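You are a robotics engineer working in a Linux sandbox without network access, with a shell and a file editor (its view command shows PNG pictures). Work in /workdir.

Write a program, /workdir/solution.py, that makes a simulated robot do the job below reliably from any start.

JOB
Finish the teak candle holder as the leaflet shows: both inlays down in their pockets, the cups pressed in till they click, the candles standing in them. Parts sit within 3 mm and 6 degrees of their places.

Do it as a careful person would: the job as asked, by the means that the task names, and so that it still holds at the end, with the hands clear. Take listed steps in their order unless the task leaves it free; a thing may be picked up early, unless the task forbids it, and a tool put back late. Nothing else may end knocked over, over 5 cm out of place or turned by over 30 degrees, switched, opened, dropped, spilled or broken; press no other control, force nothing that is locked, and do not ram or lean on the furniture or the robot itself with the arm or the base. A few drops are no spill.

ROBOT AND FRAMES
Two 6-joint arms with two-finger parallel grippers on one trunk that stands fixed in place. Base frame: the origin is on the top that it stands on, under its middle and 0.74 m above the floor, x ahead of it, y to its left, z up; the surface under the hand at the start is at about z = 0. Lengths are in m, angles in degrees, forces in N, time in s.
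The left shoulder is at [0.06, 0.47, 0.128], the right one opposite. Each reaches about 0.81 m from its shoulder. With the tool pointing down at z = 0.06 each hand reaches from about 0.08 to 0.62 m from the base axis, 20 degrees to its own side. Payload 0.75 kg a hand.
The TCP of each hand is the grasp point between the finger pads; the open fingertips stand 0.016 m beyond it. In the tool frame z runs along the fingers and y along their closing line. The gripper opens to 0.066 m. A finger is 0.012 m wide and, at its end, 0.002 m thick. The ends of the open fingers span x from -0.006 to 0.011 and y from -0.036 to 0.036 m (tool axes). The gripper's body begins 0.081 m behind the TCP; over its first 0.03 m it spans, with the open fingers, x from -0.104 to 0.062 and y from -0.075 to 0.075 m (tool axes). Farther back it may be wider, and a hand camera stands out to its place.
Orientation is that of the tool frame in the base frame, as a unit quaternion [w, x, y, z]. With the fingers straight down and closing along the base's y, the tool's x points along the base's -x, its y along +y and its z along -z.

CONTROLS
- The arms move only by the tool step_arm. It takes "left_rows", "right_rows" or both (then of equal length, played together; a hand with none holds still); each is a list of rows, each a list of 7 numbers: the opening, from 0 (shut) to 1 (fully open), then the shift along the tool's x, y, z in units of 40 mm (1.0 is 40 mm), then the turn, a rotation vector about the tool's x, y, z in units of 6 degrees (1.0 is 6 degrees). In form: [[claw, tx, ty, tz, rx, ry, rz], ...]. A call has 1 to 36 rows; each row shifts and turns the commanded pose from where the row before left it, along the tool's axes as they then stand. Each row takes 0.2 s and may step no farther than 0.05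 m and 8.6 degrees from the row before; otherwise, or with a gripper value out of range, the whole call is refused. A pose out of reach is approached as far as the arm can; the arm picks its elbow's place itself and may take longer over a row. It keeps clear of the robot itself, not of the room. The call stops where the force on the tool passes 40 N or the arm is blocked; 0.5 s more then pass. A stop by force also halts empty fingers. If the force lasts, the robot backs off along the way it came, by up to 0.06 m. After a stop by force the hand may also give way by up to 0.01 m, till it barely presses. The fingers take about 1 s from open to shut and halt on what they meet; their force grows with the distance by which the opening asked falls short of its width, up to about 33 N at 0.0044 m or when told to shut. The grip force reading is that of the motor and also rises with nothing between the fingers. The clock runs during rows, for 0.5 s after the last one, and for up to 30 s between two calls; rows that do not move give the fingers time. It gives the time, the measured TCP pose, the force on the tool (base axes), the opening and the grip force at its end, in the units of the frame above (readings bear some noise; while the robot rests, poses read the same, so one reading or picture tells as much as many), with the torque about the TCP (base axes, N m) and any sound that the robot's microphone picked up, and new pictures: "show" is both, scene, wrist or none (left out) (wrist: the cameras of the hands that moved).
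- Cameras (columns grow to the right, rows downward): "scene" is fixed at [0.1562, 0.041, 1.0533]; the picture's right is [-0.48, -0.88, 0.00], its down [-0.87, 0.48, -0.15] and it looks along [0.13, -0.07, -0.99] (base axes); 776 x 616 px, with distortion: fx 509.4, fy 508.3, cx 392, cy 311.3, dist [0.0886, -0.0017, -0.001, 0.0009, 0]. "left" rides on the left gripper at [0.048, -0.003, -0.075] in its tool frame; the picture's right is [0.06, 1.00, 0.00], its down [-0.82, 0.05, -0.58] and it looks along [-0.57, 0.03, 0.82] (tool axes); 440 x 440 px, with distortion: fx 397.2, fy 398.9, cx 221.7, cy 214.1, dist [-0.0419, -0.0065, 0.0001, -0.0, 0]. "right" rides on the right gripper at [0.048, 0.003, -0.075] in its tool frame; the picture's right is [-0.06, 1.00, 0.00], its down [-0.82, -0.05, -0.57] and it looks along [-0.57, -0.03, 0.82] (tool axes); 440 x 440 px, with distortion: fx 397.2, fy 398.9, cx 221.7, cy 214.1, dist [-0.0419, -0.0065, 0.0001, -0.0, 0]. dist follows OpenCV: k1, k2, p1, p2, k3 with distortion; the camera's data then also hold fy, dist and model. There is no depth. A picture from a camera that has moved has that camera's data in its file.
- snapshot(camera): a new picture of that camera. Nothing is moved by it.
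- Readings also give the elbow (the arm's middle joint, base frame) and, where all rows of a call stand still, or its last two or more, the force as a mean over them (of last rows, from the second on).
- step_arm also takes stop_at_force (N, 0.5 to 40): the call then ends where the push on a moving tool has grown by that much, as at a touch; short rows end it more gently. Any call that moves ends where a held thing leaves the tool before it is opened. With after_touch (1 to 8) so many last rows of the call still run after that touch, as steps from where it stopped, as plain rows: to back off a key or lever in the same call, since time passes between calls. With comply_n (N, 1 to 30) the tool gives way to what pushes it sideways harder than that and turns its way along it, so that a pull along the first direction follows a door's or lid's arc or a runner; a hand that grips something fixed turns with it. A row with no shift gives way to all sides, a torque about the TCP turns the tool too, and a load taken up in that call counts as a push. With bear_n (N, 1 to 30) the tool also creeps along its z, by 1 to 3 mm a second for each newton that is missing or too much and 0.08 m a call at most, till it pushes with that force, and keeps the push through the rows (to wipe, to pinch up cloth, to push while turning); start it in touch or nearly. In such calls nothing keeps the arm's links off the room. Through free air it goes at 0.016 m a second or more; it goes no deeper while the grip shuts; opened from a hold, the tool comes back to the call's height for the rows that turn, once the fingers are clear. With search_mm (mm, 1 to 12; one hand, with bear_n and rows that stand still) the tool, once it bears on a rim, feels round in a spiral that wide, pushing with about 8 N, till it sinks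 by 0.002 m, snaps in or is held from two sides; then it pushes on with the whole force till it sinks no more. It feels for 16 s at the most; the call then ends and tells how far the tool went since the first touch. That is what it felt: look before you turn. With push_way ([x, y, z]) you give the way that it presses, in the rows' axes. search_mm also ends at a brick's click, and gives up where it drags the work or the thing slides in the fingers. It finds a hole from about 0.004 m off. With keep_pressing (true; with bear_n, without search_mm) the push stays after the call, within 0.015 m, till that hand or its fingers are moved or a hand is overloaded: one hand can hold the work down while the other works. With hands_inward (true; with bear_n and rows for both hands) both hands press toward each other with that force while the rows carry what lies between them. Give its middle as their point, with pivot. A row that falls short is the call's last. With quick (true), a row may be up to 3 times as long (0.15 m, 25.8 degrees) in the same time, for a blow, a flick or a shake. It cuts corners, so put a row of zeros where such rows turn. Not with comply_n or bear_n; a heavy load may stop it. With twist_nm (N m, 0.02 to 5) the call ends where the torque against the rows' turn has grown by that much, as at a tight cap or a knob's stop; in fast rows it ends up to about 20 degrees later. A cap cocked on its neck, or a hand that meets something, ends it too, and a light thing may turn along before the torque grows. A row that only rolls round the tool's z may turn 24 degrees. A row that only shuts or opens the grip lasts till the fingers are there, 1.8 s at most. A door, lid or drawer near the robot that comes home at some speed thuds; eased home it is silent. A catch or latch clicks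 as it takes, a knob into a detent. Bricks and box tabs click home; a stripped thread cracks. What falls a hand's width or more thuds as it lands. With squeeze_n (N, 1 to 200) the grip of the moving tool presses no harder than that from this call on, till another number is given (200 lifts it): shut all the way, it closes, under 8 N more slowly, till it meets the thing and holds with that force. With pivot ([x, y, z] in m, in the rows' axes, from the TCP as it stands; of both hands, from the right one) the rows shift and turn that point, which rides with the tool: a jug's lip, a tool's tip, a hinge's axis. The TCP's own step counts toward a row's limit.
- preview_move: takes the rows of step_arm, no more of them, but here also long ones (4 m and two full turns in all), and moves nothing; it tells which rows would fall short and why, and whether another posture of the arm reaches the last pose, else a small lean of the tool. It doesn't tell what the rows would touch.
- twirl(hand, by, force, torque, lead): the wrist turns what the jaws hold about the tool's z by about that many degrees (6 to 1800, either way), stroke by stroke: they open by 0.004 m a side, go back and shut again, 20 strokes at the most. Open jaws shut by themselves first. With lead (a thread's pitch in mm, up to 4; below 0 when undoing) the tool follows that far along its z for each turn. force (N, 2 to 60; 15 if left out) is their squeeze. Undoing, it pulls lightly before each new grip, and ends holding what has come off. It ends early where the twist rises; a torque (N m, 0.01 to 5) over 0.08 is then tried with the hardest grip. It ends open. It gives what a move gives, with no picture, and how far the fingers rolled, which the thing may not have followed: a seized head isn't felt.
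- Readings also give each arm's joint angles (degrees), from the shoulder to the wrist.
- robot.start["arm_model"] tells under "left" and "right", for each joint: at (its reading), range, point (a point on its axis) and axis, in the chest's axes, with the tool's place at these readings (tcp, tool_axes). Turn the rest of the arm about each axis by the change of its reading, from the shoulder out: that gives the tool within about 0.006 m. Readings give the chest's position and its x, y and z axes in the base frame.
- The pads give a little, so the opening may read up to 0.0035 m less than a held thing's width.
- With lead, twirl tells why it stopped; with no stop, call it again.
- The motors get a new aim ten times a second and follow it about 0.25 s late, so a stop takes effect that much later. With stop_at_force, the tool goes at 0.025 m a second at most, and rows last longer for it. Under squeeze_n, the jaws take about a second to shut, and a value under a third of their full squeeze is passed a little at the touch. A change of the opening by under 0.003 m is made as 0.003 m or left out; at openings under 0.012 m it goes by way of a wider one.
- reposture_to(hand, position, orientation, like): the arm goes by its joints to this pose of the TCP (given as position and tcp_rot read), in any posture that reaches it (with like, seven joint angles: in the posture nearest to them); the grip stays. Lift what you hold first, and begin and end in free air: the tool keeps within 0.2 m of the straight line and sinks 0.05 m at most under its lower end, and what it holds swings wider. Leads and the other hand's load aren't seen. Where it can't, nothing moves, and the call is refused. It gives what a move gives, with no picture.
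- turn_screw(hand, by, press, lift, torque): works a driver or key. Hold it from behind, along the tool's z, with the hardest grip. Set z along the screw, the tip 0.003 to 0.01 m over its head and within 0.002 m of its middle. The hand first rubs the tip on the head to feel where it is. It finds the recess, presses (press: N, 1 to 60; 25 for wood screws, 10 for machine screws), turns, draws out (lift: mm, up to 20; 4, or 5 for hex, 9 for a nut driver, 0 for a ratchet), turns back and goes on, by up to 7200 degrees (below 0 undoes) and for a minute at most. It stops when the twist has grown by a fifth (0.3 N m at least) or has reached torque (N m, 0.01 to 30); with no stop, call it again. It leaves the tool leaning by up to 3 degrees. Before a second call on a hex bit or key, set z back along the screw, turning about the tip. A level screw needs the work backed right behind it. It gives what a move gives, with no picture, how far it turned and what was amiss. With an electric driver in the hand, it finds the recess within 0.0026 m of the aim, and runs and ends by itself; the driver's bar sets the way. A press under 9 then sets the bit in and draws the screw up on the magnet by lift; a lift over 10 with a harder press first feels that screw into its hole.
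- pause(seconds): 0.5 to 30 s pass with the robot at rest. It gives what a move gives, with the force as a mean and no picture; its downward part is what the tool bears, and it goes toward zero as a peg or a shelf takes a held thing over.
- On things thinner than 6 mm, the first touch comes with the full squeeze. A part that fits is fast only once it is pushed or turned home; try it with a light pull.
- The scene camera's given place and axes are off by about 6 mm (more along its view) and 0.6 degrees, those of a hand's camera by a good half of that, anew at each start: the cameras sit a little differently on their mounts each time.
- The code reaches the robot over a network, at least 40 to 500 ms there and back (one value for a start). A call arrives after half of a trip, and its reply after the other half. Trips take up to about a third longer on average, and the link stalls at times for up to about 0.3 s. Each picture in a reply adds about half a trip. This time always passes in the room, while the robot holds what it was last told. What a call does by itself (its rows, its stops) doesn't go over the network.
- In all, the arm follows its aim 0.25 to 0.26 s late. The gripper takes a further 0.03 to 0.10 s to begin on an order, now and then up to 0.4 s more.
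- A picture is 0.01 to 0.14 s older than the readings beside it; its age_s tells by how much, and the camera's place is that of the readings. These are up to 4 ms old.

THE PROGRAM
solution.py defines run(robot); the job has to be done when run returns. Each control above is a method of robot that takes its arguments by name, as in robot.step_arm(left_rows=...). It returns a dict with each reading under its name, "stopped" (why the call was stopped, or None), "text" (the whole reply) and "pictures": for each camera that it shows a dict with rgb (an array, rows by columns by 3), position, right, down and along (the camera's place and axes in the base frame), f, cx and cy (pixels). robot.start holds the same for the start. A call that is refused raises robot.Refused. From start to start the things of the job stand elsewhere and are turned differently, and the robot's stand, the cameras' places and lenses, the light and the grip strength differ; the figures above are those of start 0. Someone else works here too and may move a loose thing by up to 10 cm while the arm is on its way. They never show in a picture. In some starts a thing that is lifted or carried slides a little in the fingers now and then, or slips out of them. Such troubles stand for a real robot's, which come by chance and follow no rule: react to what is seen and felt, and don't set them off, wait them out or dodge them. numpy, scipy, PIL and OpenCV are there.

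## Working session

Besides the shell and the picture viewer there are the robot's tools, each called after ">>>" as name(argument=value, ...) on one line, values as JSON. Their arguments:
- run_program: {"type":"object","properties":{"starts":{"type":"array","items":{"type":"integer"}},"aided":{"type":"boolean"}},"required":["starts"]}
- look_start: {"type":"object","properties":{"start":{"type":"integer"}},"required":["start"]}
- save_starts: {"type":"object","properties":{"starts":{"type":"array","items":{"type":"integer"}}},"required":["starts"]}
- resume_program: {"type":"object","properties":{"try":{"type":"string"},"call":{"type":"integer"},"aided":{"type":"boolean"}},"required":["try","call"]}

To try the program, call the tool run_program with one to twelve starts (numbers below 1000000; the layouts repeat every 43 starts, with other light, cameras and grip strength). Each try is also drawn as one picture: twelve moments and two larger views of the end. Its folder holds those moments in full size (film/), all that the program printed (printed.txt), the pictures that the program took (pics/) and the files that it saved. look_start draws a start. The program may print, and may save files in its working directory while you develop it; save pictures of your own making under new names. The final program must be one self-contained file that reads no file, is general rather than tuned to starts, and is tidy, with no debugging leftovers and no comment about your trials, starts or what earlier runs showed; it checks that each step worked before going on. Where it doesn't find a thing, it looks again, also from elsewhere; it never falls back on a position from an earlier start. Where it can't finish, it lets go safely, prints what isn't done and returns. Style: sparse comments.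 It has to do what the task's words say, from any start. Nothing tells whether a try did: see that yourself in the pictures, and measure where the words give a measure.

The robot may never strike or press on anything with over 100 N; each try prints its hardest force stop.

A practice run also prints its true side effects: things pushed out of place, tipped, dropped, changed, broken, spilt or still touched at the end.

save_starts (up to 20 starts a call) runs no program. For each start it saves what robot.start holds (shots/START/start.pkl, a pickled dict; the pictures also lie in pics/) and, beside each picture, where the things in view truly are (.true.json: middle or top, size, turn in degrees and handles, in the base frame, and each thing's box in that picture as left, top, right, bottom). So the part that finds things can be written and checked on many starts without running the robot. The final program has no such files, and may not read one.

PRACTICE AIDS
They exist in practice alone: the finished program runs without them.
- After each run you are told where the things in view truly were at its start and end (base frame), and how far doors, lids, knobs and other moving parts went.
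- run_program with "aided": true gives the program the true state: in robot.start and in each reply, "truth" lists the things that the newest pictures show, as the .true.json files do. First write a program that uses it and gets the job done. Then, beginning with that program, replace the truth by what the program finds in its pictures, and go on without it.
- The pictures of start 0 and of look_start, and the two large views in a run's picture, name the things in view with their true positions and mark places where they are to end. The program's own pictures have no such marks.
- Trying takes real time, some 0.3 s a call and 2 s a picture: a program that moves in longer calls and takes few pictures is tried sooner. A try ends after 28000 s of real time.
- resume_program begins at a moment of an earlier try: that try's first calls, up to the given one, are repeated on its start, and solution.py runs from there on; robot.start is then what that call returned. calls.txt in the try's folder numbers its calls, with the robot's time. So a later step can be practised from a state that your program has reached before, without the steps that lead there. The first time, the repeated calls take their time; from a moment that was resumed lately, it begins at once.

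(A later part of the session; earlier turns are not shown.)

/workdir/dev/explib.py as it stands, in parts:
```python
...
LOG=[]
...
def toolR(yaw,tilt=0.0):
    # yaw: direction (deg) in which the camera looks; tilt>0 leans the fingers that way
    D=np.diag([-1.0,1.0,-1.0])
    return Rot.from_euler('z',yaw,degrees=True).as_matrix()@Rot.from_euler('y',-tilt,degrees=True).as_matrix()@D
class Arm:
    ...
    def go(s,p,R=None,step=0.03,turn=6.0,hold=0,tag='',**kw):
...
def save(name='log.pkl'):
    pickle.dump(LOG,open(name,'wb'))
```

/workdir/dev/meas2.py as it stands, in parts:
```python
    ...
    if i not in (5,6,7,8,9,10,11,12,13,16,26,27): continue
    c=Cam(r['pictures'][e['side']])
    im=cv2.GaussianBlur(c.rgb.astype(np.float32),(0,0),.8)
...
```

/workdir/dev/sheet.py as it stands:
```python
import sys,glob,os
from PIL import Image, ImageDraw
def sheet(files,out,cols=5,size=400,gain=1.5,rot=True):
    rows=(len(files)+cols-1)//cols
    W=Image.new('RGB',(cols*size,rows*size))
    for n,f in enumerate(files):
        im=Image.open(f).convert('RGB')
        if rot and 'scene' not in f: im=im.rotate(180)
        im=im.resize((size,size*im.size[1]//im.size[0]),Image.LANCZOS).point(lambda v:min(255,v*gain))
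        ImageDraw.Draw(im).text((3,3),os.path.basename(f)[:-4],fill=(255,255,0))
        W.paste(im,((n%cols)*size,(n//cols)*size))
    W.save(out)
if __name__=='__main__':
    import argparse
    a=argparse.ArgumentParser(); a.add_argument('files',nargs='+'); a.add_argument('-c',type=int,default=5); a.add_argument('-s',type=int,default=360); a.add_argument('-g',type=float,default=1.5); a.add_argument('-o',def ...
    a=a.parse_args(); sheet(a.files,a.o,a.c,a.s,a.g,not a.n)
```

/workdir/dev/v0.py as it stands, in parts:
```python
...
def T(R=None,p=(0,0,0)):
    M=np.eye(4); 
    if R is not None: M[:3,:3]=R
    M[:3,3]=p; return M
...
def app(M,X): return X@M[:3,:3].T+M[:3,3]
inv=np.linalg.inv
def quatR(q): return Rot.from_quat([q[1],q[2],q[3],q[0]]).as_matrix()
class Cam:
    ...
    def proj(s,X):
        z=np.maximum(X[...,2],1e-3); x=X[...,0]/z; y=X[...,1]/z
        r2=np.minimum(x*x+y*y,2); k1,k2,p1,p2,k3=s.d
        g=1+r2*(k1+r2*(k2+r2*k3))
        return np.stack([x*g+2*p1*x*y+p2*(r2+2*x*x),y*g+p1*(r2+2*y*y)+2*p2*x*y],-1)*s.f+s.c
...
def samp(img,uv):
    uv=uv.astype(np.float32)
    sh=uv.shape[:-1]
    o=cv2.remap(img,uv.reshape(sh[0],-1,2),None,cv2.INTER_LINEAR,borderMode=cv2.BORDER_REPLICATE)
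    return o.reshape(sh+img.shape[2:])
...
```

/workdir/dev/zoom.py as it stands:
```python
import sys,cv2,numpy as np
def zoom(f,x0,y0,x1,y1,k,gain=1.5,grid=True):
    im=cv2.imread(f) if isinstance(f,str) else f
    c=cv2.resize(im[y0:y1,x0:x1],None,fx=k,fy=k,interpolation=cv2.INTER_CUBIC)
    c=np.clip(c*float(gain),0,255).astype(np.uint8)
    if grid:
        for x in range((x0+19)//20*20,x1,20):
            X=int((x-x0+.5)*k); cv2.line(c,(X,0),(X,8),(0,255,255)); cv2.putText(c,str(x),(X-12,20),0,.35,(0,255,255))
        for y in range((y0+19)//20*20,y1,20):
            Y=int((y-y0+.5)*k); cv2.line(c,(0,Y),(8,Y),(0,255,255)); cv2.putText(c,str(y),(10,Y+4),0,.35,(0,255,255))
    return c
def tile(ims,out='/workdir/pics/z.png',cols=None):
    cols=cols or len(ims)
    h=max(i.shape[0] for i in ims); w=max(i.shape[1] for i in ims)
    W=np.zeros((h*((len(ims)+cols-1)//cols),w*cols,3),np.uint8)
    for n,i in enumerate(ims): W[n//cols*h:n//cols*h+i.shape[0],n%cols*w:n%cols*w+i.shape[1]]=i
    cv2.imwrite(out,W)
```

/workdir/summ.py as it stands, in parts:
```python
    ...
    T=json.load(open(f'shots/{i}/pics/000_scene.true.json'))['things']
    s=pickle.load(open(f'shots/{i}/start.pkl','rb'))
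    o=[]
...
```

View /workdir/pics/z.png

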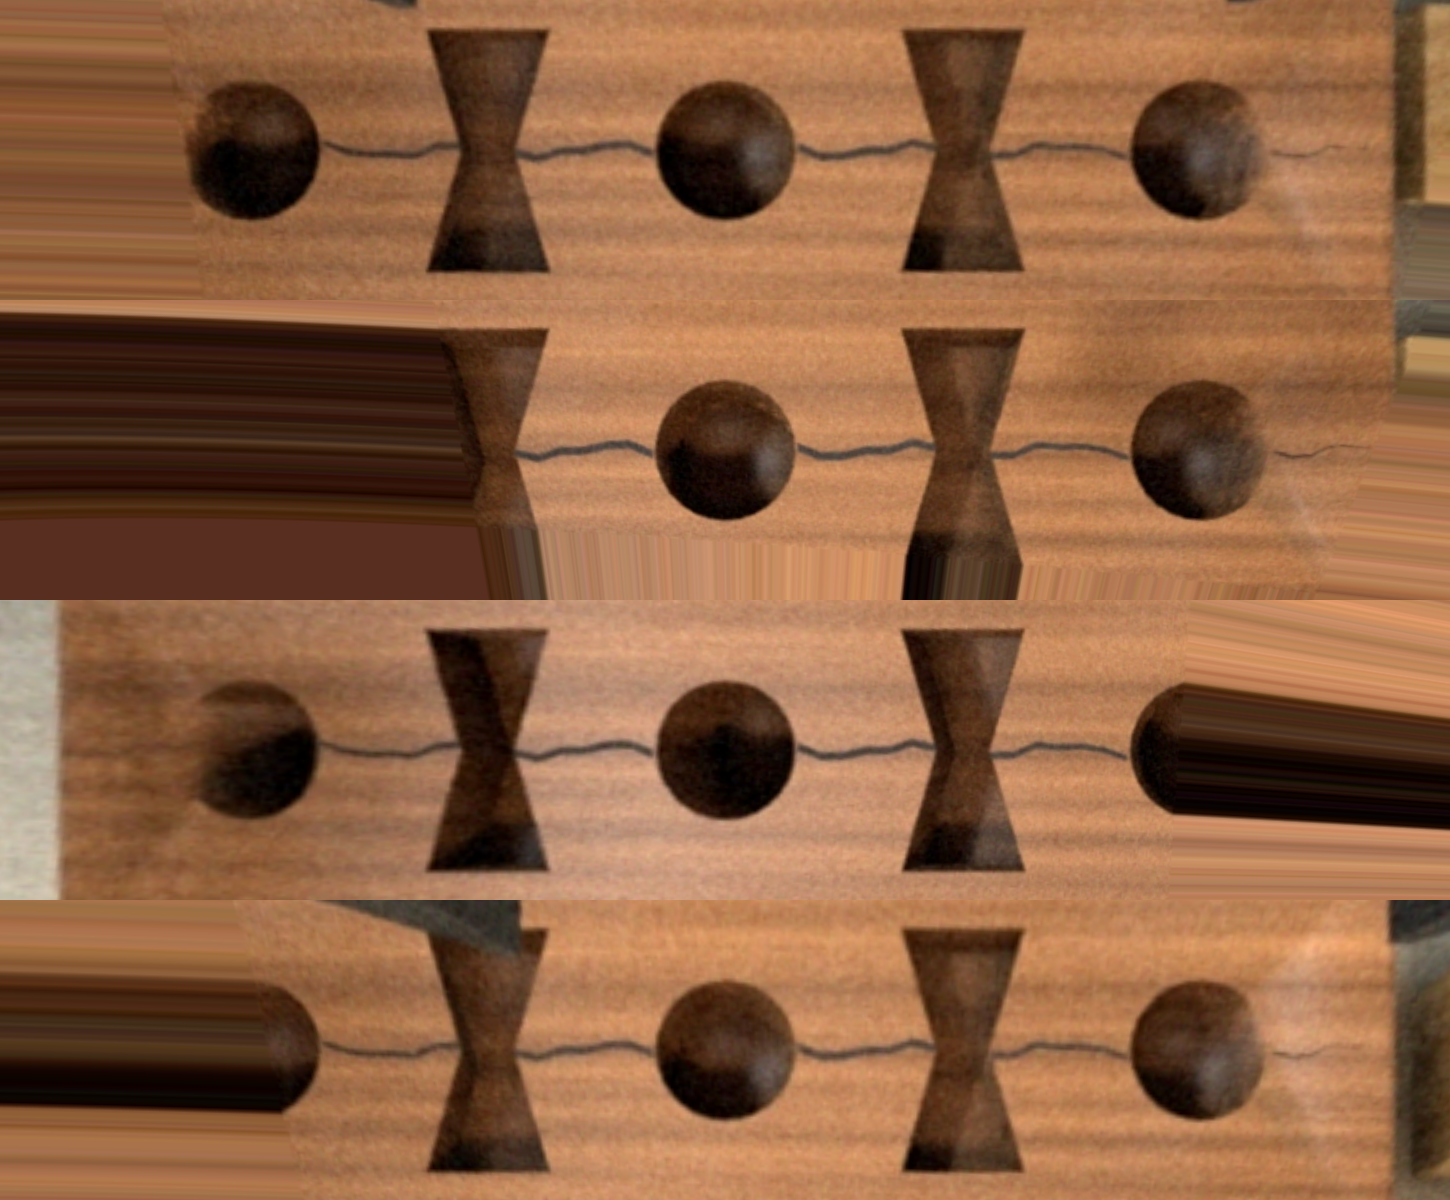

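```bash
cd /workdir; cat > dev/e2.py <<'E'
def run(robot):
    LOG.append(dict(side=None,tag='start',reply=robot.start))
    L=Arm(robot,'left'); R=Arm(robot,'right')
    rng=np.random.default_rng(0)
    L.go([0.30,0.25,0.2],toolR(0),hold=2)
    for base,Rb in (([0.333,-0.125,0.15],toolR(30)),([0.36,0.02,0.15],toolR(60,25))):
        base=np.array(base)
        R.go(base,Rb,hold=2,tag='base')
        for ax in range(3):
            for d in (2,4,6,8,10,8,6,4,2,0,-2,-4,-6,-8,0):
                p=base.copy(); p[ax]+=d/1000
                R.go(p,Rb,tag='ax%d'%ax)
        for k in range(25):
            R.go(base+rng.normal(0,.004,3),Rot.from_rotvec(rng.normal(0,.012,3)).as_matrix()@Rb,tag='rnd')
        r=robot.pause(seconds=10); LOG.append(dict(side='right',tag='pause',cp=R.cp,cR=R.cR,reply=r)); print(r['right_position'])
    R.go([0.40,-0.1,0.25],toolR(20),hold=1)
    R.go([0.53,-0.24,0.15],toolR(0,15),hold=1,show='wrist',tag='leaf')
    R.go([0.53,-0.12,0.15],toolR(0,15),hold=1,show='wrist',tag='leaf')
    R.go([0.40,-0.1,0.25],toolR(20),hold=1)
    R.go([0.30,-0.13,0.2],toolR(0),hold=1)
    L.go([0.30,0.22,0.26],toolR(-90,50),hold=1,show='wrist',tag='grip')
    R.go([0.30,-0.13,0.2],toolR(90),hold=1)
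    L.go(L.cp,show='wrist',tag='grip')
    R.claw=0
    R.go([0.30,-0.13,0.2],toolR(-90),hold=1,show='wrist')
    L.go(L.cp,show='wrist',tag='grip')
    for c in (.2,.35,.5,.75):
        R.claw=c
        R.go(R.cp,hold=2,show='wrist',tag='claw')
    save()
E
cat dev/explib.py dev/e2.py > solution.py
```

```text
(no output)
```

>>> run_program(starts=[0])

```text
start 0: the program ran to its end; ended at 182 s after 159 calls; force stops 0; side effects: none; picture: runs/006_start0/film.png
truly, at the start (base frame, m): teak slab middle [0.333, -0.075, 0.054], turned -88.0 degrees; butterfly inlay middle [0.391, 0.223, 0.021], turned -140.0 degrees; butterfly inlay middle [0.234, 0.199, 0.021], turned 41.0 degrees; short candle middle [0.362, -0.344, 0.064], turned -88.0 degrees; middling candle middle [0.364, -0.409, 0.079], turned -88.0 degrees; tall candle middle [0.36, -0.279, 0.094], turned -88.0 degrees; brass candle cup middle [0.442, -0.003, 0.028], turned -58.0 degrees; brass candle cup middle [0.194, 0.03, 0.028], turned -95.0 degrees; brass candle cup middle [0.355, 0.296, 0.028], turned 46.0 degrees; candle work board middle [0.353, -0.074, 0.017], turned -88.0 degrees; candle holder leaflet middle [0.661, -0.09, 0.133], turned -92.0 degrees
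truly, at the end (base frame, m): teak slab middle [0.333, -0.075, 0.054], turned -88.0 degrees; butterfly inlay middle [0.391, 0.223, 0.021], turned -140.0 degrees; butterfly inlay middle [0.234, 0.199, 0.021], turned 41.0 degrees; short candle middle [0.362, -0.344, 0.064], turned -88.0 degrees; middling candle middle [0.364, -0.409, 0.079], turned -88.0 degrees; tall candle middle [0.36, -0.279, 0.094], turned -88.0 degrees; brass candle cup middle [0.442, -0.003, 0.028], turned -58.0 degrees; brass candle cup middle [0.194, 0.03, 0.028], turned -95.0 degrees; brass candle cup middle [0.355, 0.296, 0.028], turned 46.0 degrees; candle work board middle [0.353, -0.074, 0.017], turned -88.0 degrees; candle holder leaflet middle [0.661, -0.09, 0.133], turned -92.0 degrees
p 0.0661 None
right rnd t 133.3 cmd [360.   23.1 147.6] err mm [-1.9  2.9 -5.8] deg [-0.7   0.31  0.4 ] F [4.6, 9.7, 2.4] op 0.0661 None
right rnd t 134.3 cmd [371.   24.2 146.9] err mm [-3.  -0.6 -0.9] deg [-0.39  0.11 -0.08] F [-6.8, -9.4, -2.3] op 0.0661 None
right rnd t 135.1 cmd [360.1  17.  144.9] err mm [ -0.2   3.1 -10.4] deg [-1.39  0.32  0.34] F [6.5, 10.4, -0.1] op 0.0661 None
right rnd t 135.9 cmd [359.1  17.9 138.3] err mm [ 4.2  0.3 -4.7] deg [-0.62  0.32 -0.18] F [5.3, 7.1, 0.9] op 0.0661 None
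right rnd t 136.8 cmd [357.4  22.9 145.3] err mm [ 2.6 -2.3 -0.3] deg [-0.42  0.01 -0.38] F [-5.6, -9.9, -2.6] op 0.0661 None
right rnd t 137.7 cmd [356.2  22.2 148.8] err mm [ 3.9  0.2 -9.6] deg [-1.08  0.79 -0.27] F [7.2, 9.1, 1.4] op 0.0661 None
[0.359, 0.0222, 0.14]
right  t 150.8 cmd [ 400. -100.  250.] err mm [-1.3  0.3  0.4] deg [-0.23 -0.04  0.15] F [-10.0, -10.9, -8.0] op 0.0661 None
right leaf t 153.2 cmd [ 530. -240.  150.] err mm [-1.8  3.6 -4.1] deg [0.07 0.99 0.36] F [5.0, 3.4, 1.3] op 0.0661 None
right leaf t 154.9 cmd [ 530. -120.  150.] err mm [0.2 0.5 0.1] deg [-0.14  0.52  0.21] F [-9.1, -8.2, -1.2] op 0.0661 None
right  t 157.1 cmd [ 400. -100.  250.] err mm [ 2.3  2.  -3.7] deg [-0.49  0.15 -0.55] F [-7.0, -8.6, -6.1] op 0.0661 None
right  t 158.7 cmd [ 300. -130.  200.] err mm [ 0.8  4.2 -5.7] deg [-0.57  0.11  0.  ] F [6.7, 7.9, 2.3] op 0.0661 None
left grip t 163.0 cmd [300. 220. 260.] err mm [-3.6  1.7  0.6] deg [-0.74  0.22  0.08] F [-3.6, -0.2, -0.6] op 0.0661 None
right  t 166.9 cmd [ 300. -130.  200.] err mm [-0.2  3.  -4.5] deg [-0.4   0.08 -0.08] F [6.1, 8.9, 2.2] op 0.0661 None
left grip t 167.8 cmd [300. 220. 260.] err mm [-3.2  1.8  0.3] deg [-0.63  0.25 -0.03] F [-4.6, 1.5, -2.7] op 0.0661 None
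right  t 174.7 cmd [ 300. -130.  200.] err mm [ 0.1  1.9 -3.9] deg [-0.49  0.16  0.65] F [3.0, 4.1, 0.8] op 0.0 None
left grip t 175.6 cmd [300. 220. 260.] err mm [-2.3  1.9  1. ] deg [-0.63  0.11  0.04] F [-2.8, 0.4, -1.2] op 0.0661 None
right claw t 177.3 cmd [ 300. -130.  200.] err mm [-0.3  1.3 -3.5] deg [-0.65  0.32  0.65] F [0.4, -0.4, -1.5] op 0.013 None
right claw t 178.9 cmd [ 300. -130.  200.] err mm [ 0.3  1.8 -3.6] deg [-0.4  -0.08  0.4 ] F [0.5, 2.2, -0.1] op 0.023 None
right claw t 180.4 cmd [ 300. -130.  200.] err mm [ 0.1  1.7 -3.5] deg [-0.4   0.08  0.4 ] F [0.3, 1.8, -1.1] op 0.0329 None
right claw t 181.9 cmd [ 300. -130.  200.] err mm [-0.1  1.6 -3.4] deg [-0.41  0.24  0.32] F [1.4, 2.7, -0.7] op 0.049 None
```

```bash
cd /workdir; ls runs
```

```text
002_start1
005_start0
006_start0
```

```bash
cd /workdir; cat > dev/kin0.py <<'E'
from v0 import *
def ik(side,M,ref):
    sg=-1 if side=='left' else 1
    sh=np.array([.06,-sg*.47,.128])
    w=M[:3,3]-.1997*M[:3,2]-sh
    az=np.arctan2(w[1],w[0]); r=np.hypot(w[0],w[1]); d=np.linalg.norm(w)
    a,b=np.hypot(.3,.06),.3
    el=np.arccos((d*d-a*a-b*b)/(2*a*b)); up=np.arctan2(r,w[2])-np.arctan2(b*np.sin(el),a+b*np.cos(el))
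    q2=up-np.arctan2(.06,.3); q4=up+el-q2
    F=Rot.from_euler('ZY',[az,up+el]).as_matrix()
    e=Rot.from_matrix(F.T@M[:3,:3]).as_euler('ZYZ')
    return np.degrees([sg*az,q2,q4,sg*e[0],e[1],sg*e[2]])
E
cat > dev/an2.py <<'E'
import sys; sys.path.insert(0,'dev')
from kin0 import *
np.set_printoptions(precision=2,suppress=True,linewidth=200)
L=pickle.load(open('runs/006_start0/log.pkl','rb'))
s=L[0]['reply']
for sd in ('left','right'): print(ik(sd,T(quatR(s[sd+'_tcp_rot']),s[sd+'_position']),0),s['arm_model'][sd]['at'])
prev=None
for e in L[2:74]:
    r=e['reply']; sd=e['side']
    qc=ik(sd,T(e['cR'],e['cp']),0); q=ik(sd,T(quatR(r[sd+'_tcp_rot']),r[sd+'_position']),0)
    if prev is not None and (e['tag']!='ax1'): print(e['tag'],'dcmd',qc-prev[0],'dq',q-prev[1],'err',q-qc,(np.array(r[sd+'_position'])-e['cp'])*1000)
    prev=qc,q
E
python3 dev/an2.py | sed 's/  */ /g'; python3 dev/sheet.py $(ls runs/006_start0/pics/*_{left,right}.png | sort | tail -n +3) -c 5 -s 400
```

```text
[ 60.26 16.33 57.43 -0.02 107.42 60.02] [60.24, 16.44, 0.0, 57.3, 0.04, 107.42, 59.96]
[50.62 9.75 71.92 0.09 99.3 50.29] [50.62, 9.89, 0.0, 71.75, 0.12, 99.4, 50.27]
ax0 dcmd [-0.2 0.24 -0.36 -0. 0.12 -0.2 ] dq [ 0.04 0.02 0.07 -0.09 -0.02 -0.2 ] err [ 0.17 -0.27 -0.18 -0.14 0.26 0.28] [-0.8 0.3 3. ]
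ax0 dcmd [-0.2 0.24 -0.37 0. 0.12 -0.2 ] dq [-0.1 0.16 0.03 0.14 -0.01 -0.37] err [ 0.27 -0.35 0.22 0. 0.14 0.11] [-2.6 0.1 1.6]
ax0 dcmd [-0.2 0.25 -0.37 0. 0.12 -0.2 ] dq [-0.12 0.41 -0.53 -0.02 0.28 -0.23] err [ 0.35 -0.19 0.06 -0.02 0.3 0.09] [-2.9 0.6 1.2]
ax0 dcmd [-0.2 0.25 -0.37 0. 0.12 -0.2 ] dq [-0.19 0.18 -0.25 -0. 0.07 -0.19] err [ 0.36 -0.26 0.18 -0.03 0.24 0.1 ] [-3.2 0.4 1.1]
ax0 dcmd [-0.2 0.25 -0.38 0. 0.13 -0.2 ] dq [-0.28 0.2 -0.25 -0.07 -0.05 -0.27] err [ 0.28 -0.31 0.3 -0.09 0.07 0.03] [-2.5 -0.1 0.8]
ax0 dcmd [ 0.2 -0.25 0.38 0. -0.13 0.2 ] dq [-0. 0.02 -0.06 0. 0.03 -0. ] err [ 0.08 -0.03 -0.13 -0.09 0.23 -0.17] [-0.4 0. 0.9]
ax0 dcmd [ 0.2 -0.25 0.37 -0. -0.12 0.2 ] dq [-0.05 0.07 -0.07 0.09 -0.07 -0.06] err [-0.17 0.29 -0.57 0. 0.28 -0.44] [2. 0.4 0.7]
ax0 dcmd [ 0.2 -0.25 0.37 0. -0.12 0.2 ] dq [ 0.05 -0.09 0.44 -0.03 -0.19 0.19] err [-0.32 0.45 -0.49 -0.03 0.21 -0.45] [ 3. -0.4 -0.9]
ax0 dcmd [ 0.2 -0.24 0.37 0. -0.12 0.2 ] dq [ 0.21 0.07 0.36 0.02 -0.02 0.17] err [-0.32 0.76 -0.5 -0.01 0.31 -0.48] [ 2.8 -0.5 -3.3]
ax0 dcmd [ 0.2 -0.24 0.36 0. -0.12 0.2 ] dq [ 0.19 -0.01 0.03 0.07 0.07 0.18] err [-0.33 1. -0.83 0.06 0.5 -0.5 ] [ 3.2 0.3 -3.4]
ax0 dcmd [ 0.2 -0.24 0.36 0. -0.12 0.2 ] dq [ 0.18 -0.12 0.47 -0.02 -0.19 0.07] err [-0.35 1.12 -0.72 0.04 0.42 -0.63] [ 3.3 0. -4.9]
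ax0 dcmd [ 0.21 -0.24 0.35 0. -0.12 0.21] dq [ 0.21 -0.3 0.37 0. -0.07 0.35] err [-0.35 1.07 -0.71 0.04 0.47 -0.48] [ 3.1 -0.1 -4.5]
ax0 dcmd [ 0.21 -0.24 0.35 -0. -0.11 0.21] dq [ 0.15 -0.22 0.49 0. -0.27 0.15] err [-0.4 1.08 -0.57 0.05 0.32 -0.54] [ 3.4 -0.4 -5.3]
ax0 dcmd [ 0.21 -0.24 0.35 0. -0.11 0.21] dq [ 0.2 -0.28 0.41 0. -0.12 0.2 ] err [-0.41 1.03 -0.52 0.05 0.31 -0.55] [ 3.3 -0.6 -5.2]
ax0 dcmd [-0.83 0.96 -1.41 0. 0.46 -0.83] dq [-0.12 0. -0.53 -0.05 0.27 -0.25] err [ 0.29 0.08 0.37 -0. 0.13 0.02] [-3. -0.2 -2.5]
ax2 dcmd [ 0. -0.06 -0.29 0. 0.36 0. ] dq [ 0.05 0.05 -0.69 0.09 0.57 0.03] err [-0.23 -0.2 0.27 0.04 0.19 -0.4 ] [ 0.1 -2.5 0.2]
ax2 dcmd [ 0. -0.06 -0.3 -0. 0.36 -0. ] dq [ 0.02 -0.02 -0.1 -0.09 0.19 0.03] err [-0.22 -0.17 0.46 -0.05 0.03 -0.37] [ 0.1 -2.8 -1.1]
ax2 dcmd [ 0. -0.06 -0.3 0. 0.36 -0. ] dq [ 0.03 0.01 -0.52 0. 0.51 0.03] err [-0.18 -0.1 0.24 -0.05 0.18 -0.34] [ 0.2 -2.3 -0.5]
ax2 dcmd [ 0. -0.06 -0.3 0. 0.36 0. ] dq [-0.06 -0. -0.31 0.07 0.4 -0.18] err [-0.24 -0.04 0.23 0.02 0.22 -0.51] [ 0.3 -2.5 -0.9]
ax2 dcmd [ 0. -0.05 -0.31 -0. 0.36 -0. ] dq [ 0.05 -0.02 -0.2 0. 0.22 0.05] err [-0.19 -0.01 0.34 0.02 0.08 -0.46] [ 0. -2.2 -1.7]
ax2 dcmd [ 0. 0.05 0.31 0. -0.36 0. ] dq [ 0.03 0.03 -0.07 -0.07 -0.06 0.04] err [-0.15 -0.03 -0.03 -0.05 0.38 -0.42] [ 0.3 -1.8 0.4]
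ax2 dcmd [ 0. 0.06 0.3 0. -0.36 -0. ] dq [-0.02 0.04 -0.02 0.05 -0.34 -0.03] err [-0.18 -0.05 -0.35 0. 0.4 -0.45] [ 1.1 -0.8 2.2]
ax2 dcmd [ 0. 0.06 0.3 -0. -0.36 0. ] dq [ 0.03 -0.06 0.1 -0.04 -0.3 0.15] err [-0.15 -0.16 -0.55 -0.04 0.46 -0.3 ] [ 1.4 -0.3 4.1]
ax2 dcmd [ 0. 0.06 0.3 0. -0.36 0. ] dq [-0.09 0.05 0.06 0.12 -0.34 -0.1 ] err [-0.23 -0.17 -0.79 0.07 0.48 -0.4 ] [2.2 0.3 5.4]
ax2 dcmd [ 0. 0.06 0.29 -0. -0.36 0. ] dq [ 0.06 0.04 0.57 -0.02 -0.45 -0.05] err [-0.17 -0.19 -0.51 0.05 0.38 -0.45] [ 1.4 -0.1 4.1]
ax2 dcmd [ 0. 0.06 0.29 0. -0.36 -0. ] dq [ 0.04 0.14 -0.01 -0.07 -0.22 0.16] err [-0.14 -0.12 -0.81 -0.02 0.51 -0.29] [1.9 0.6 5.1]
ax2 dcmd [ 0. 0.07 0.29 0. -0.35 0. ] dq [-0.01 0.01 0.43 0. -0.44 -0.01] err [-0.15 -0.17 -0.67 -0.02 0.43 -0.31] [1.8 0.3 4.8]
ax2 dcmd [ 0. 0.07 0.28 -0. -0.35 0. ] dq [-0. 0.08 0.19 -0. -0.27 -0. ] err [-0.15 -0.16 -0.76 -0.02 0.51 -0.31] [1.9 0.4 5.2]
ax2 dcmd [ 0. 0.07 0.28 0. -0.35 0. ] dq [-0.03 -0.05 0.43 0.02 -0.54 -0.03] err [-0.18 -0.29 -0.62 0. 0.33 -0.34] [2. 0.3 5.4]
ax2 dcmd [ 0. -0.27 -1.14 -0. 1.42 0. ] dq [ 0.04 0.07 -0.22 -0.01 1.3 -0.07] err [-0.14 0.05 0.31 -0.01 0.21 -0.41] [-0.4 -2.3 -2. ]
rnd dcmd [ 0.02 -0.29 -0.06 -0.25 0.07 -0.19] dq [-0.03 -0.07 0.03 0.02 -0.12 -0.04] err [-0.19 0.28 0.39 0.27 0.03 -0.26] [-0.6 -1.67 -4.16]
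rnd dcmd [ 0.15 1.89 -1.78 -0.64 0.6 0.47] dq [ 0.01 1.32 -1.76 -0.77 0.57 0.24] err [-0.33 -0.29 0.41 0.14 0. -0.48] [ 0.48 -2.79 0.11]
rnd dcmd [ 1. -2.55 4.21 0.27 -1.91 1.22] dq [ 0.96 -0.99 2.98 0.2 -1.54 1.45] err [-0.37 1.27 -0.82 0.07 0.37 -0.26] [ 3.7 0.58 -5.42]
rnd dcmd [-1.1 1.11 -2.51 0.84 0.2 -1.71] dq [-0.28 -0.2 -1.49 0.31 0.01 -0.95] err [ 0.46 -0.04 0.19 -0.46 0.18 0.51] [-2.45 0.03 -0.69]
rnd dcmd [-0.11 0.64 -0.48 -0.88 1.16 0.12] dq [-0.36 0.52 -0.41 -0.16 1.01 -0.23] err [ 0.21 -0.15 0.25 0.25 0.03 0.16] [-2.71 0.52 -0.13]
rnd dcmd [ 0.24 -1.53 1.81 1. -0.79 -0.02] dq [ 0.02 -0.28 1.15 0.58 -0.87 -0.04] err [-0.01 1.1 -0.41 -0.17 -0.05 0.13] [ 1.94 1.44 -6.26]
rnd dcmd [ 0.05 -0.67 0.27 -0.39 -0.74 -0.68] dq [ 0.05 -0.62 0.14 -0.32 -0.72 -0.62] err [-0.01 1.15 -0.54 -0.1 -0.03 0.2 ] [ 2.12 2.02 -6.04]
rnd dcmd [-0.82 3.07 -4.16 0.68 3.24 -1.22] dq [-0.5 1.58 -3.27 0.51 3.17 -1.15] err [ 0.31 -0.33 0.35 -0.26 -0.11 0.26] [-1.98 -0.03 0.74]
rnd dcmd [ 0.5 0.44 -0.74 -1.17 0.14 1.56] dq [-0.04 0.61 -0.87 -0.67 0.31 1. ] err [-0.23 -0.16 0.22 0.24 0.06 -0.3 ] [-0.01 -1.56 0.07]
rnd dcmd [ 0.89 -3.13 4.61 0.16 -3.01 1.79] dq [ 0.91 -1.76 3.77 -0.11 -2.91 2. ] err [-0.21 1.21 -0.63 -0.03 0.16 -0.09] [ 2.95 1.02 -6.02]
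rnd dcmd [-1.01 0.16 -1.25 0.33 2.37 -1.34] dq [-0.39 -0.3 0.21 0.12 1.58 -0.88] err [ 0.41 0.75 0.83 -0.24 -0.63 0.37] [-2.45 0.58 -9.96]
rnd dcmd [ 0.38 3.22 -3.96 -0.88 1.54 -0.16] dq [-0.06 1.99 -4.07 -0.46 1.85 -0.23] err [-0.02 -0.48 0.72 0.18 -0.32 0.3 ] [-1.63 -1.38 0.07]
rnd dcmd [-0.38 -2.17 2.35 -0.01 -0.96 -0.54] dq [-0.05 -0.65 1.18 -0.17 -0.56 -0.74] err [ 0.31 1.04 -0.45 0.02 0.08 0.1 ] [-0.62 3.17 -5.69]
rnd dcmd [ 1.02 1.19 -0.52 0.46 -0.9 2.36] dq [ 0.5 -0.06 0.11 0.18 -0.58 2.01] err [-0.21 -0.21 0.18 -0.26 0.4 -0.25] [ 0.6 -3.31 0.75]
rnd dcmd [-0.17 -2.36 3.22 0.62 -2.07 -2.17] dq [ 0.01 -1.03 2.43 0.55 -2.39 -1.34] err [-0.03 1.12 -0.61 -0.33 0.08 0.59] [ 2.81 1.38 -5.42]
rnd dcmd [ 0.04 2.22 -2.53 -0.32 1.83 0.54] dq [-0.01 0.63 -1.23 0.14 1.36 -0.29] err [-0.08 -0.48 0.69 0.13 -0.4 -0.24] [-0.95 -1.5 0.13]
rnd dcmd [-0.8 -0.68 1.72 -0.16 -0.58 -0.75] dq [-0.37 0.13 -0. -0.31 0.23 -0.32] err [ 0.36 0.33 -1.03 -0.01 0.42 0.18] [-0.14 4.14 2.76]
rnd dcmd [ 0.25 -1.14 -0.02 -0.6 0.58 0.59] dq [ 0.02 -0.2 0.23 -0.53 0.22 0.21] err [ 0.13 1.27 -0.78 0.06 0.06 -0.19] [ 1.36 3.6 -5.69]
rnd dcmd [ 0.91 -0.23 1.47 0.95 -1.71 1.05] dq [ 0.55 -0.3 1.44 0.54 -1.38 1.09] err [-0.23 1.2 -0.81 -0.35 0.39 -0.16] [ 3.9 0.25 -4.97]
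rnd dcmd [-1.93 0.51 -2.3 0.77 1.87 -2.7 ] dq [-1.43 -0.09 -0.92 0.86 1.21 -1.93] err [ 0.27 0.6 0.58 -0.26 -0.26 0.62] [-1.78 -0.27 -7.58]
rnd dcmd [ 1.13 1.7 -1.49 -1.45 0.53 2.67] dq [ 0.74 0.87 -1.81 -1.14 0.93 1.85] err [-0.12 -0.22 0.26 0.06 0.14 -0.21] [-0.45 -1.78 0.4 ]
rnd dcmd [ 0.87 -1.75 3.12 -0.33 -1.95 0.23] dq [ 0.57 -0.54 2.33 -0.14 -1.96 0.25] err [-0.42 0.99 -0.53 0.25 0.13 -0.19] [ 3.19 0.27 -4.83]
rnd dcmd [-1.39 1.39 -2.5 2.23 1.03 -2.35] dq [-0.67 0.1 -1.68 1.69 0.76 -1.89] err [ 0.29 -0.3 0.28 -0.29 -0.14 0.27] [-1.53 0.11 0.86]
rnd dcmd [ 1.46 -1.49 1.94 -0.83 -0.58 2.11] dq [ 0.97 0.02 0.9 -0.6 -0.2 1.65] err [-0.19 1.21 -0.75 -0.05 0.24 -0.19] [ 3.06 1.29 -5.36]
rnd dcmd [-1.23 0.47 1.05 -0.87 -1.72 -1.55] dq [-0.73 -0.09 1.29 -0.66 -1.87 -1.08] err [ 0.31 0.65 -0.51 0.16 0.1 0.28] [-0.98 3.44 -2.39]
pause dcmd [0. 0. 0. 0. 0. 0.] dq [-0.11 -0.05 0.09 -0.09 0.02 -0.2 ] err [ 0.2 0.61 -0.42 0.07 0.12 0.08] [-0.38 2.34 -2.49]
```

View /workdir/pics/sheet.png

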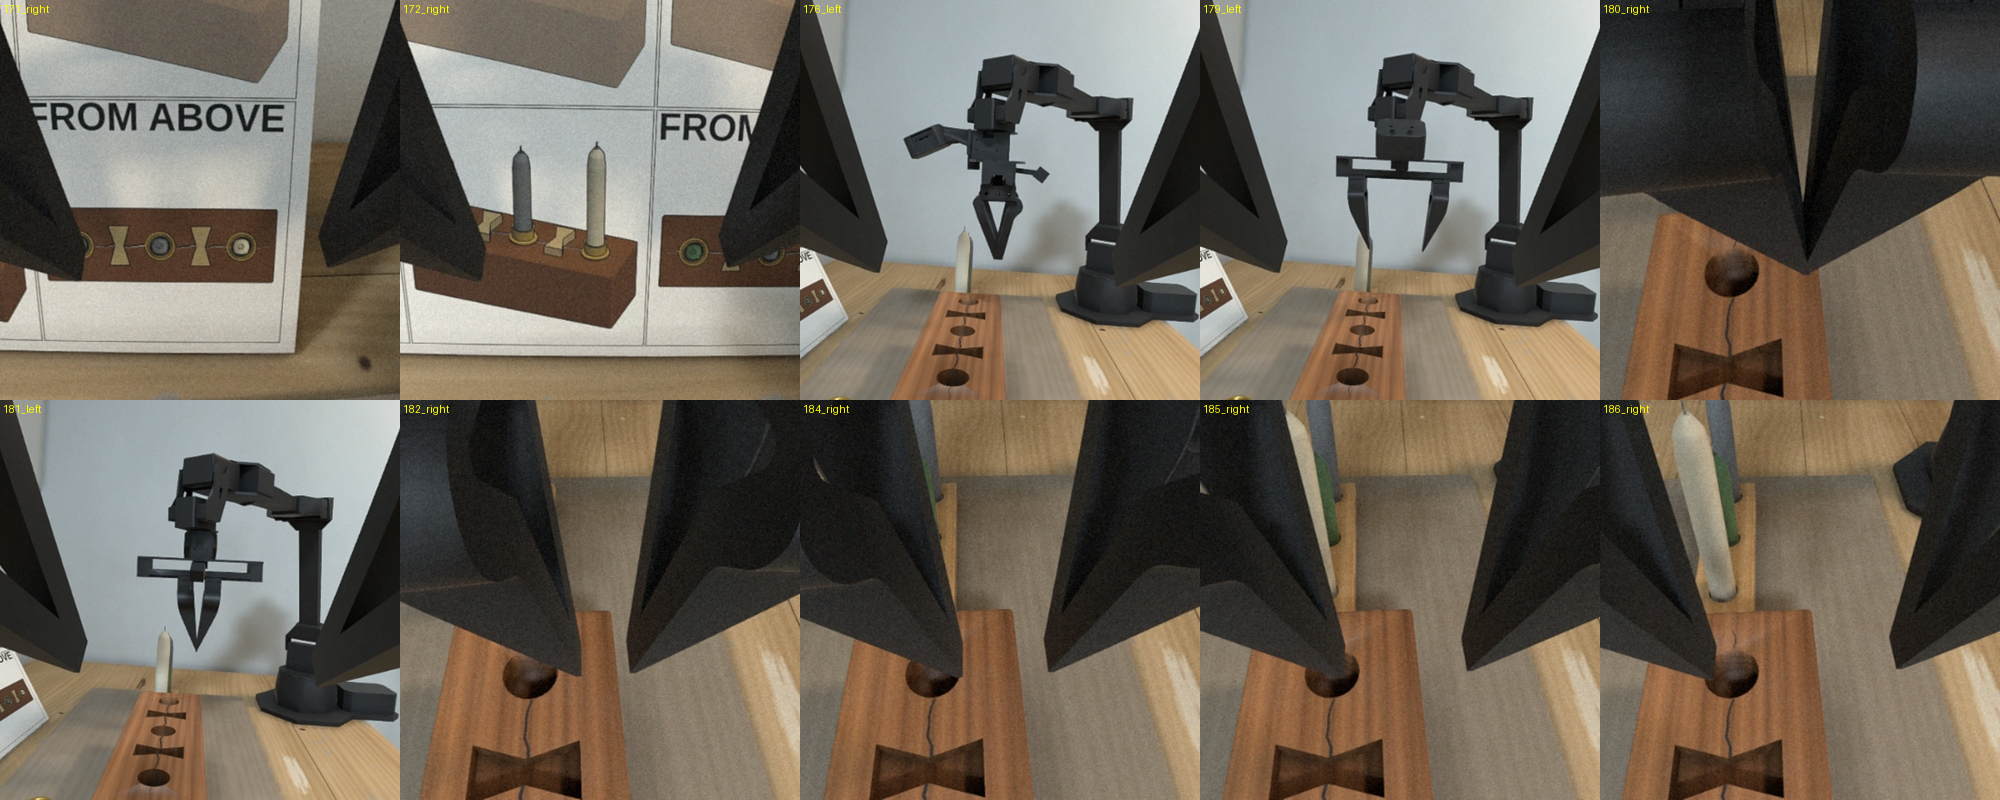

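```bash
cd /workdir; cat > dev/meas3.py <<'E'
import sys; sys.path.insert(0,'dev')
from v0 import *; from zoom import *
np.set_printoptions(precision=2,suppress=True,linewidth=160)
L=pickle.load(open('runs/006_start0/log.pkl','rb'))
G=[e for e in L if e['tag']=='grip']
ims=[]
for k,e in enumerate(G):
    r=e['reply']; c=Cam(r['pictures']['left'])
    # left camera and right tool errors as measured on the slab
    Tc=c.T.copy(); Tc[:3,:3]=Rot.from_rotvec(np.radians([1.46,0.2,.2])).as_matrix()@Tc[:3,:3]; Tc[:3,3]+=[.001,.004,0]
    Tt=T(quatR(r['right_tcp_rot']),r['right_position']); Tt[:3,:3]=Rot.from_rotvec(np.radians([-1.9,0.5,1.2])).as_matrix()@Tt[:3,:3]; Tt[:3,3]+=[.002,-.005,-.002]
    a,z=np.meshgrid(np.arange(-.13,.13,.0004),np.arange(-.27,.03,.0004))
    X=np.dstack([a,0*a,z]) if k==0 else np.dstack([0*a,a,z])
    im=samp(c.rgb[...,::-1].astype(np.float32),c.proj(app(inv(Tc)@Tt,X)))
    im=np.clip(255*(im/200)**.6,0,255).astype(np.uint8).copy()
    for v in range(-120,130,20):
        x=int((v+130)/.4); cv2.line(im,(x,0),(x,750),(0,200,200) if v==0 else (120,160,160)); cv2.putText(im,str(v),(x-12,12),0,.4,(0,0,255))
    for v in range(-260,30,20):
        y=int((v+270)/.4); cv2.line(im,(0,y),(650,y),(0,200,200) if v==0 else (120,160,160)); cv2.putText(im,str(v),(2,y),0,.4,(0,0,255))
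    ims.append(im)
tile(ims)
for e in L[-6:]:
    r=e['reply']
    if 'right' in r['pictures']:
        print(r['right_opening'],(inv(T(quatR(r['right_tcp_rot']),r['right_position']))@Cam(r['pictures']['right']).T)[:3].round(4).tolist())
for i in range(0,43,6):
    r=pickle.load(open(f'shots/{i}/start.pkl','rb'))
    for s in ('left','right'):
        M=inv(T(quatR(r[s+'_tcp_rot']),r[s+'_position']))@Cam(r['pictures'][s]).T
        print(i,s,M[:3,3]*1000,np.degrees(Rot.from_matrix(M[:3,:3]).as_rotvec()),r['pictures'][s]['cx'],r['pictures'][s]['dist'][:2],r['chest position'],r['arm_model'][s]['point'][1])
E
python3 dev/meas3.py
```

```text
0.0 [[-0.0585, -0.817, -0.5736, 0.0477], [0.9983, -0.048, -0.0335, 0.0023], [-0.0001, -0.5746, 0.8184, -0.0749]]
0.013 [[-0.0597, -0.8172, -0.5733, 0.0477], [0.9982, -0.0491, -0.034, 0.0022], [-0.0003, -0.5743, 0.8186, -0.0748]]
0.023 [[-0.0589, -0.8166, -0.5742, 0.0478], [0.9983, -0.0468, -0.0357, 0.0027], [0.0023, -0.5753, 0.8179, -0.0751]]
0.0329 [[-0.0598, -0.8165, -0.5742, 0.0478], [0.9982, -0.0486, -0.0348, 0.0026], [0.0006, -0.5752, 0.818, -0.0751]]
0.049 [[-0.0594, -0.8165, -0.5743, 0.0479], [0.9982, -0.0493, -0.033, 0.0026], [-0.0014, -0.5752, 0.818, -0.0753]]
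0 left [ 47.25  -2.02 -75.58] [-28.05 -26.48  83.61] 221.7 [-0.04 -0.01] [-0.0001, -0.0001, 0.1281] [0.06, 0.47, 0.0]
0 right [ 48.48   2.79 -74.76] [-26.81 -28.54  90.19] 221.7 [-0.04 -0.01] [-0.0001, -0.0001, 0.1281] [0.06, -0.47, 0.0]
6 left [ 47.3   -3.93 -75.9 ] [-28.04 -26.28  83.67] 221.7 [-0.04 -0.01] [0.0001, -0.0001, 0.128] [0.06, 0.47, 0.0]
6 right [ 47.82   3.23 -74.99] [-26.77 -28.34  90.22] 221.7 [-0.04 -0.01] [0.0001, -0.0001, 0.128] [0.06, -0.47, 0.0]
12 left [ 47.16  -1.68 -75.68] [-28.15 -26.52  83.57] 221.7 [-0.04 -0.01] [-0.0002, -0.0001, 0.1279] [0.06, 0.47, 0.0]
12 right [ 48.42   2.78 -74.68] [-26.95 -28.6   90.14] 221.7 [-0.04 -0.01] [-0.0002, -0.0001, 0.1279] [0.06, -0.47, 0.0]
18 left [ 48.75  -2.24 -75.35] [-28.07 -26.4   83.46] 221.7 [-0.04 -0.01] [0.0001, 0.0, 0.1279] [0.06, 0.47, 0.0]
18 right [ 48.16   2.15 -75.15] [-26.9  -28.55  90.14] 221.7 [-0.04 -0.01] [0.0001, 0.0, 0.1279] [0.06, -0.47, 0.0]
24 left [ 48.5   -1.93 -75.57] [-27.88 -26.44  83.55] 221.7 [-0.04 -0.01] [0.0001, 0.0001, 0.128] [0.06, 0.47, 0.0]
24 right [ 47.72   2.33 -74.39] [-26.86 -28.57  90.19] 221.7 [-0.04 -0.01] [0.0001, 0.0001, 0.128] [0.06, -0.47, 0.0]
30 left [ 49.1   -1.92 -75.96] [-28.08 -26.39  83.5 ] 221.7 [-0.04 -0.01] [0.0001, -0.0001, 0.1281] [0.06, 0.47, 0.0]
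30 right [ 47.78   2.32 -74.89] [-26.94 -28.54  90.23] 221.7 [-0.04 -0.01] [0.0001, -0.0001, 0.1281] [0.06, -0.47, 0.0]
36 left [ 49.17  -2.77 -76.27] [-28.07 -26.38  83.68] 221.7 [-0.04 -0.01] [0.0001, 0.0, 0.1281] [0.06, 0.47, 0.0]
36 right [ 47.73   2.62 -74.99] [-26.89 -28.49  90.31] 221.7 [-0.04 -0.01] [0.0001, 0.0, 0.1281] [0.06, -0.47, 0.0]
42 left [ 47.01  -2.38 -75.79] [-28.   -26.43  83.61] 221.7 [-0.04 -0.01] [-0.0001, 0.0002, 0.1278] [0.06, 0.47, 0.0]
42 right [ 48.66   2.55 -75.04] [-26.86 -28.58  90.14] 221.7 [-0.04 -0.01] [-0.0001, 0.0002, 0.1278] [0.06, -0.47, 0.0]
```

View /workdir/pics/z.png

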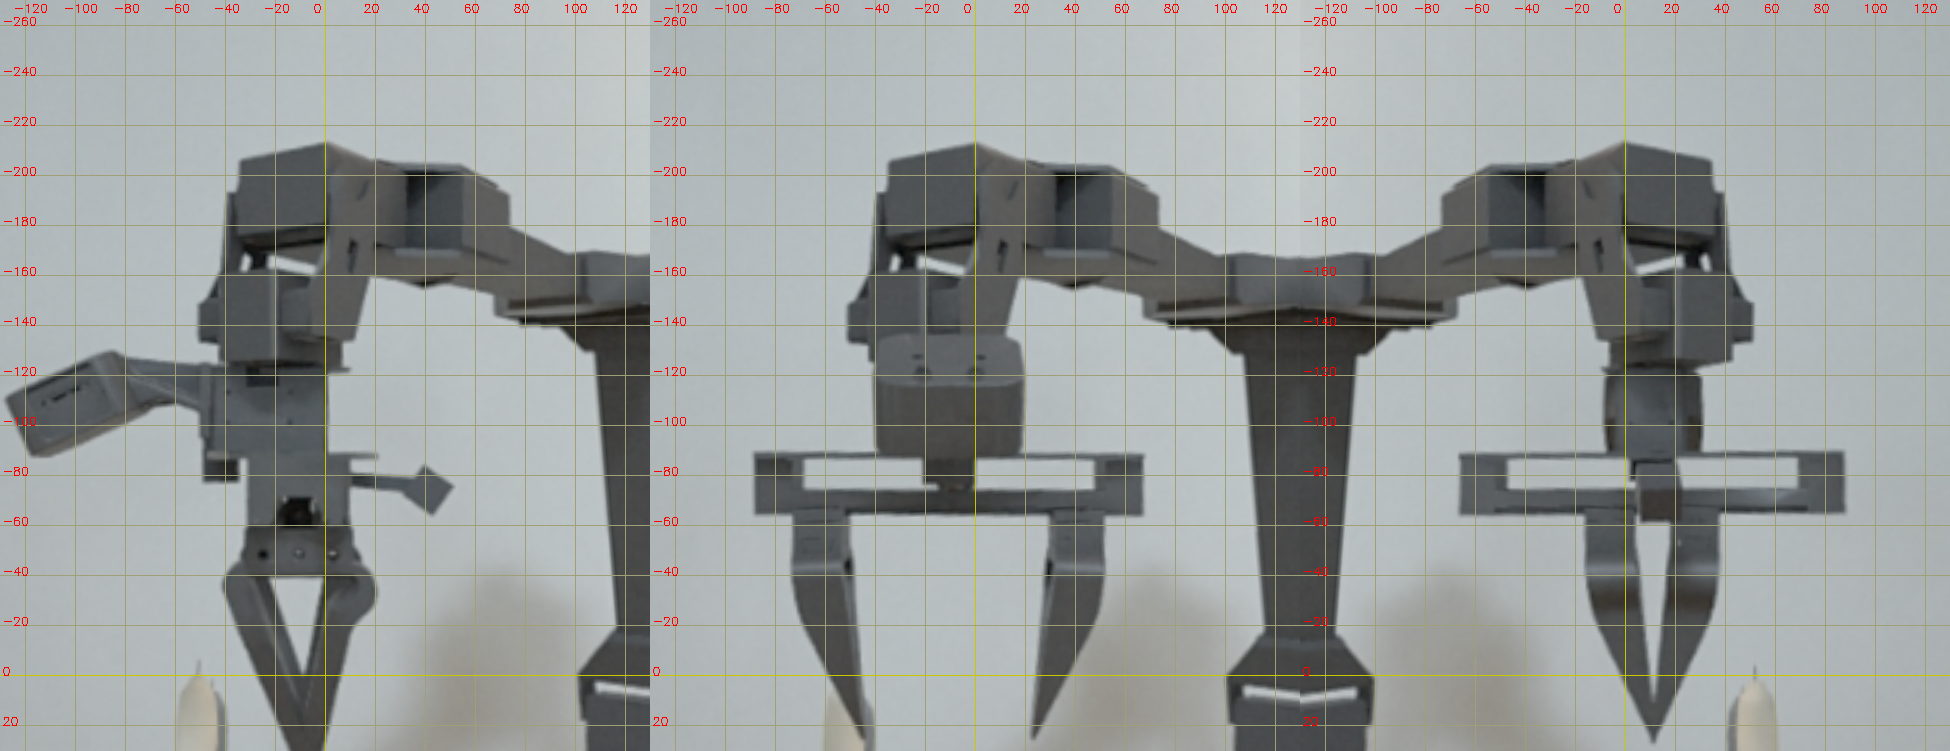

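```bash
cd /workdir; python3 - <<'E'
import sys; sys.path.insert(0,'dev')
from zoom import *
P='runs/006_start0/pics/'
ims=[]
for f in ('180_right','184_right','186_right','171_right'):
    im=cv2.imread(P+f+'.png'); im=(255*(cv2.GaussianBlur(im,(0,0),.7)/200.)**.5).clip(0,255).astype(np.uint8)
    ims.append(zoom(im,0,100,440,440,2,1))
tile(ims,cols=2)
E
```

```text
(no output)
```

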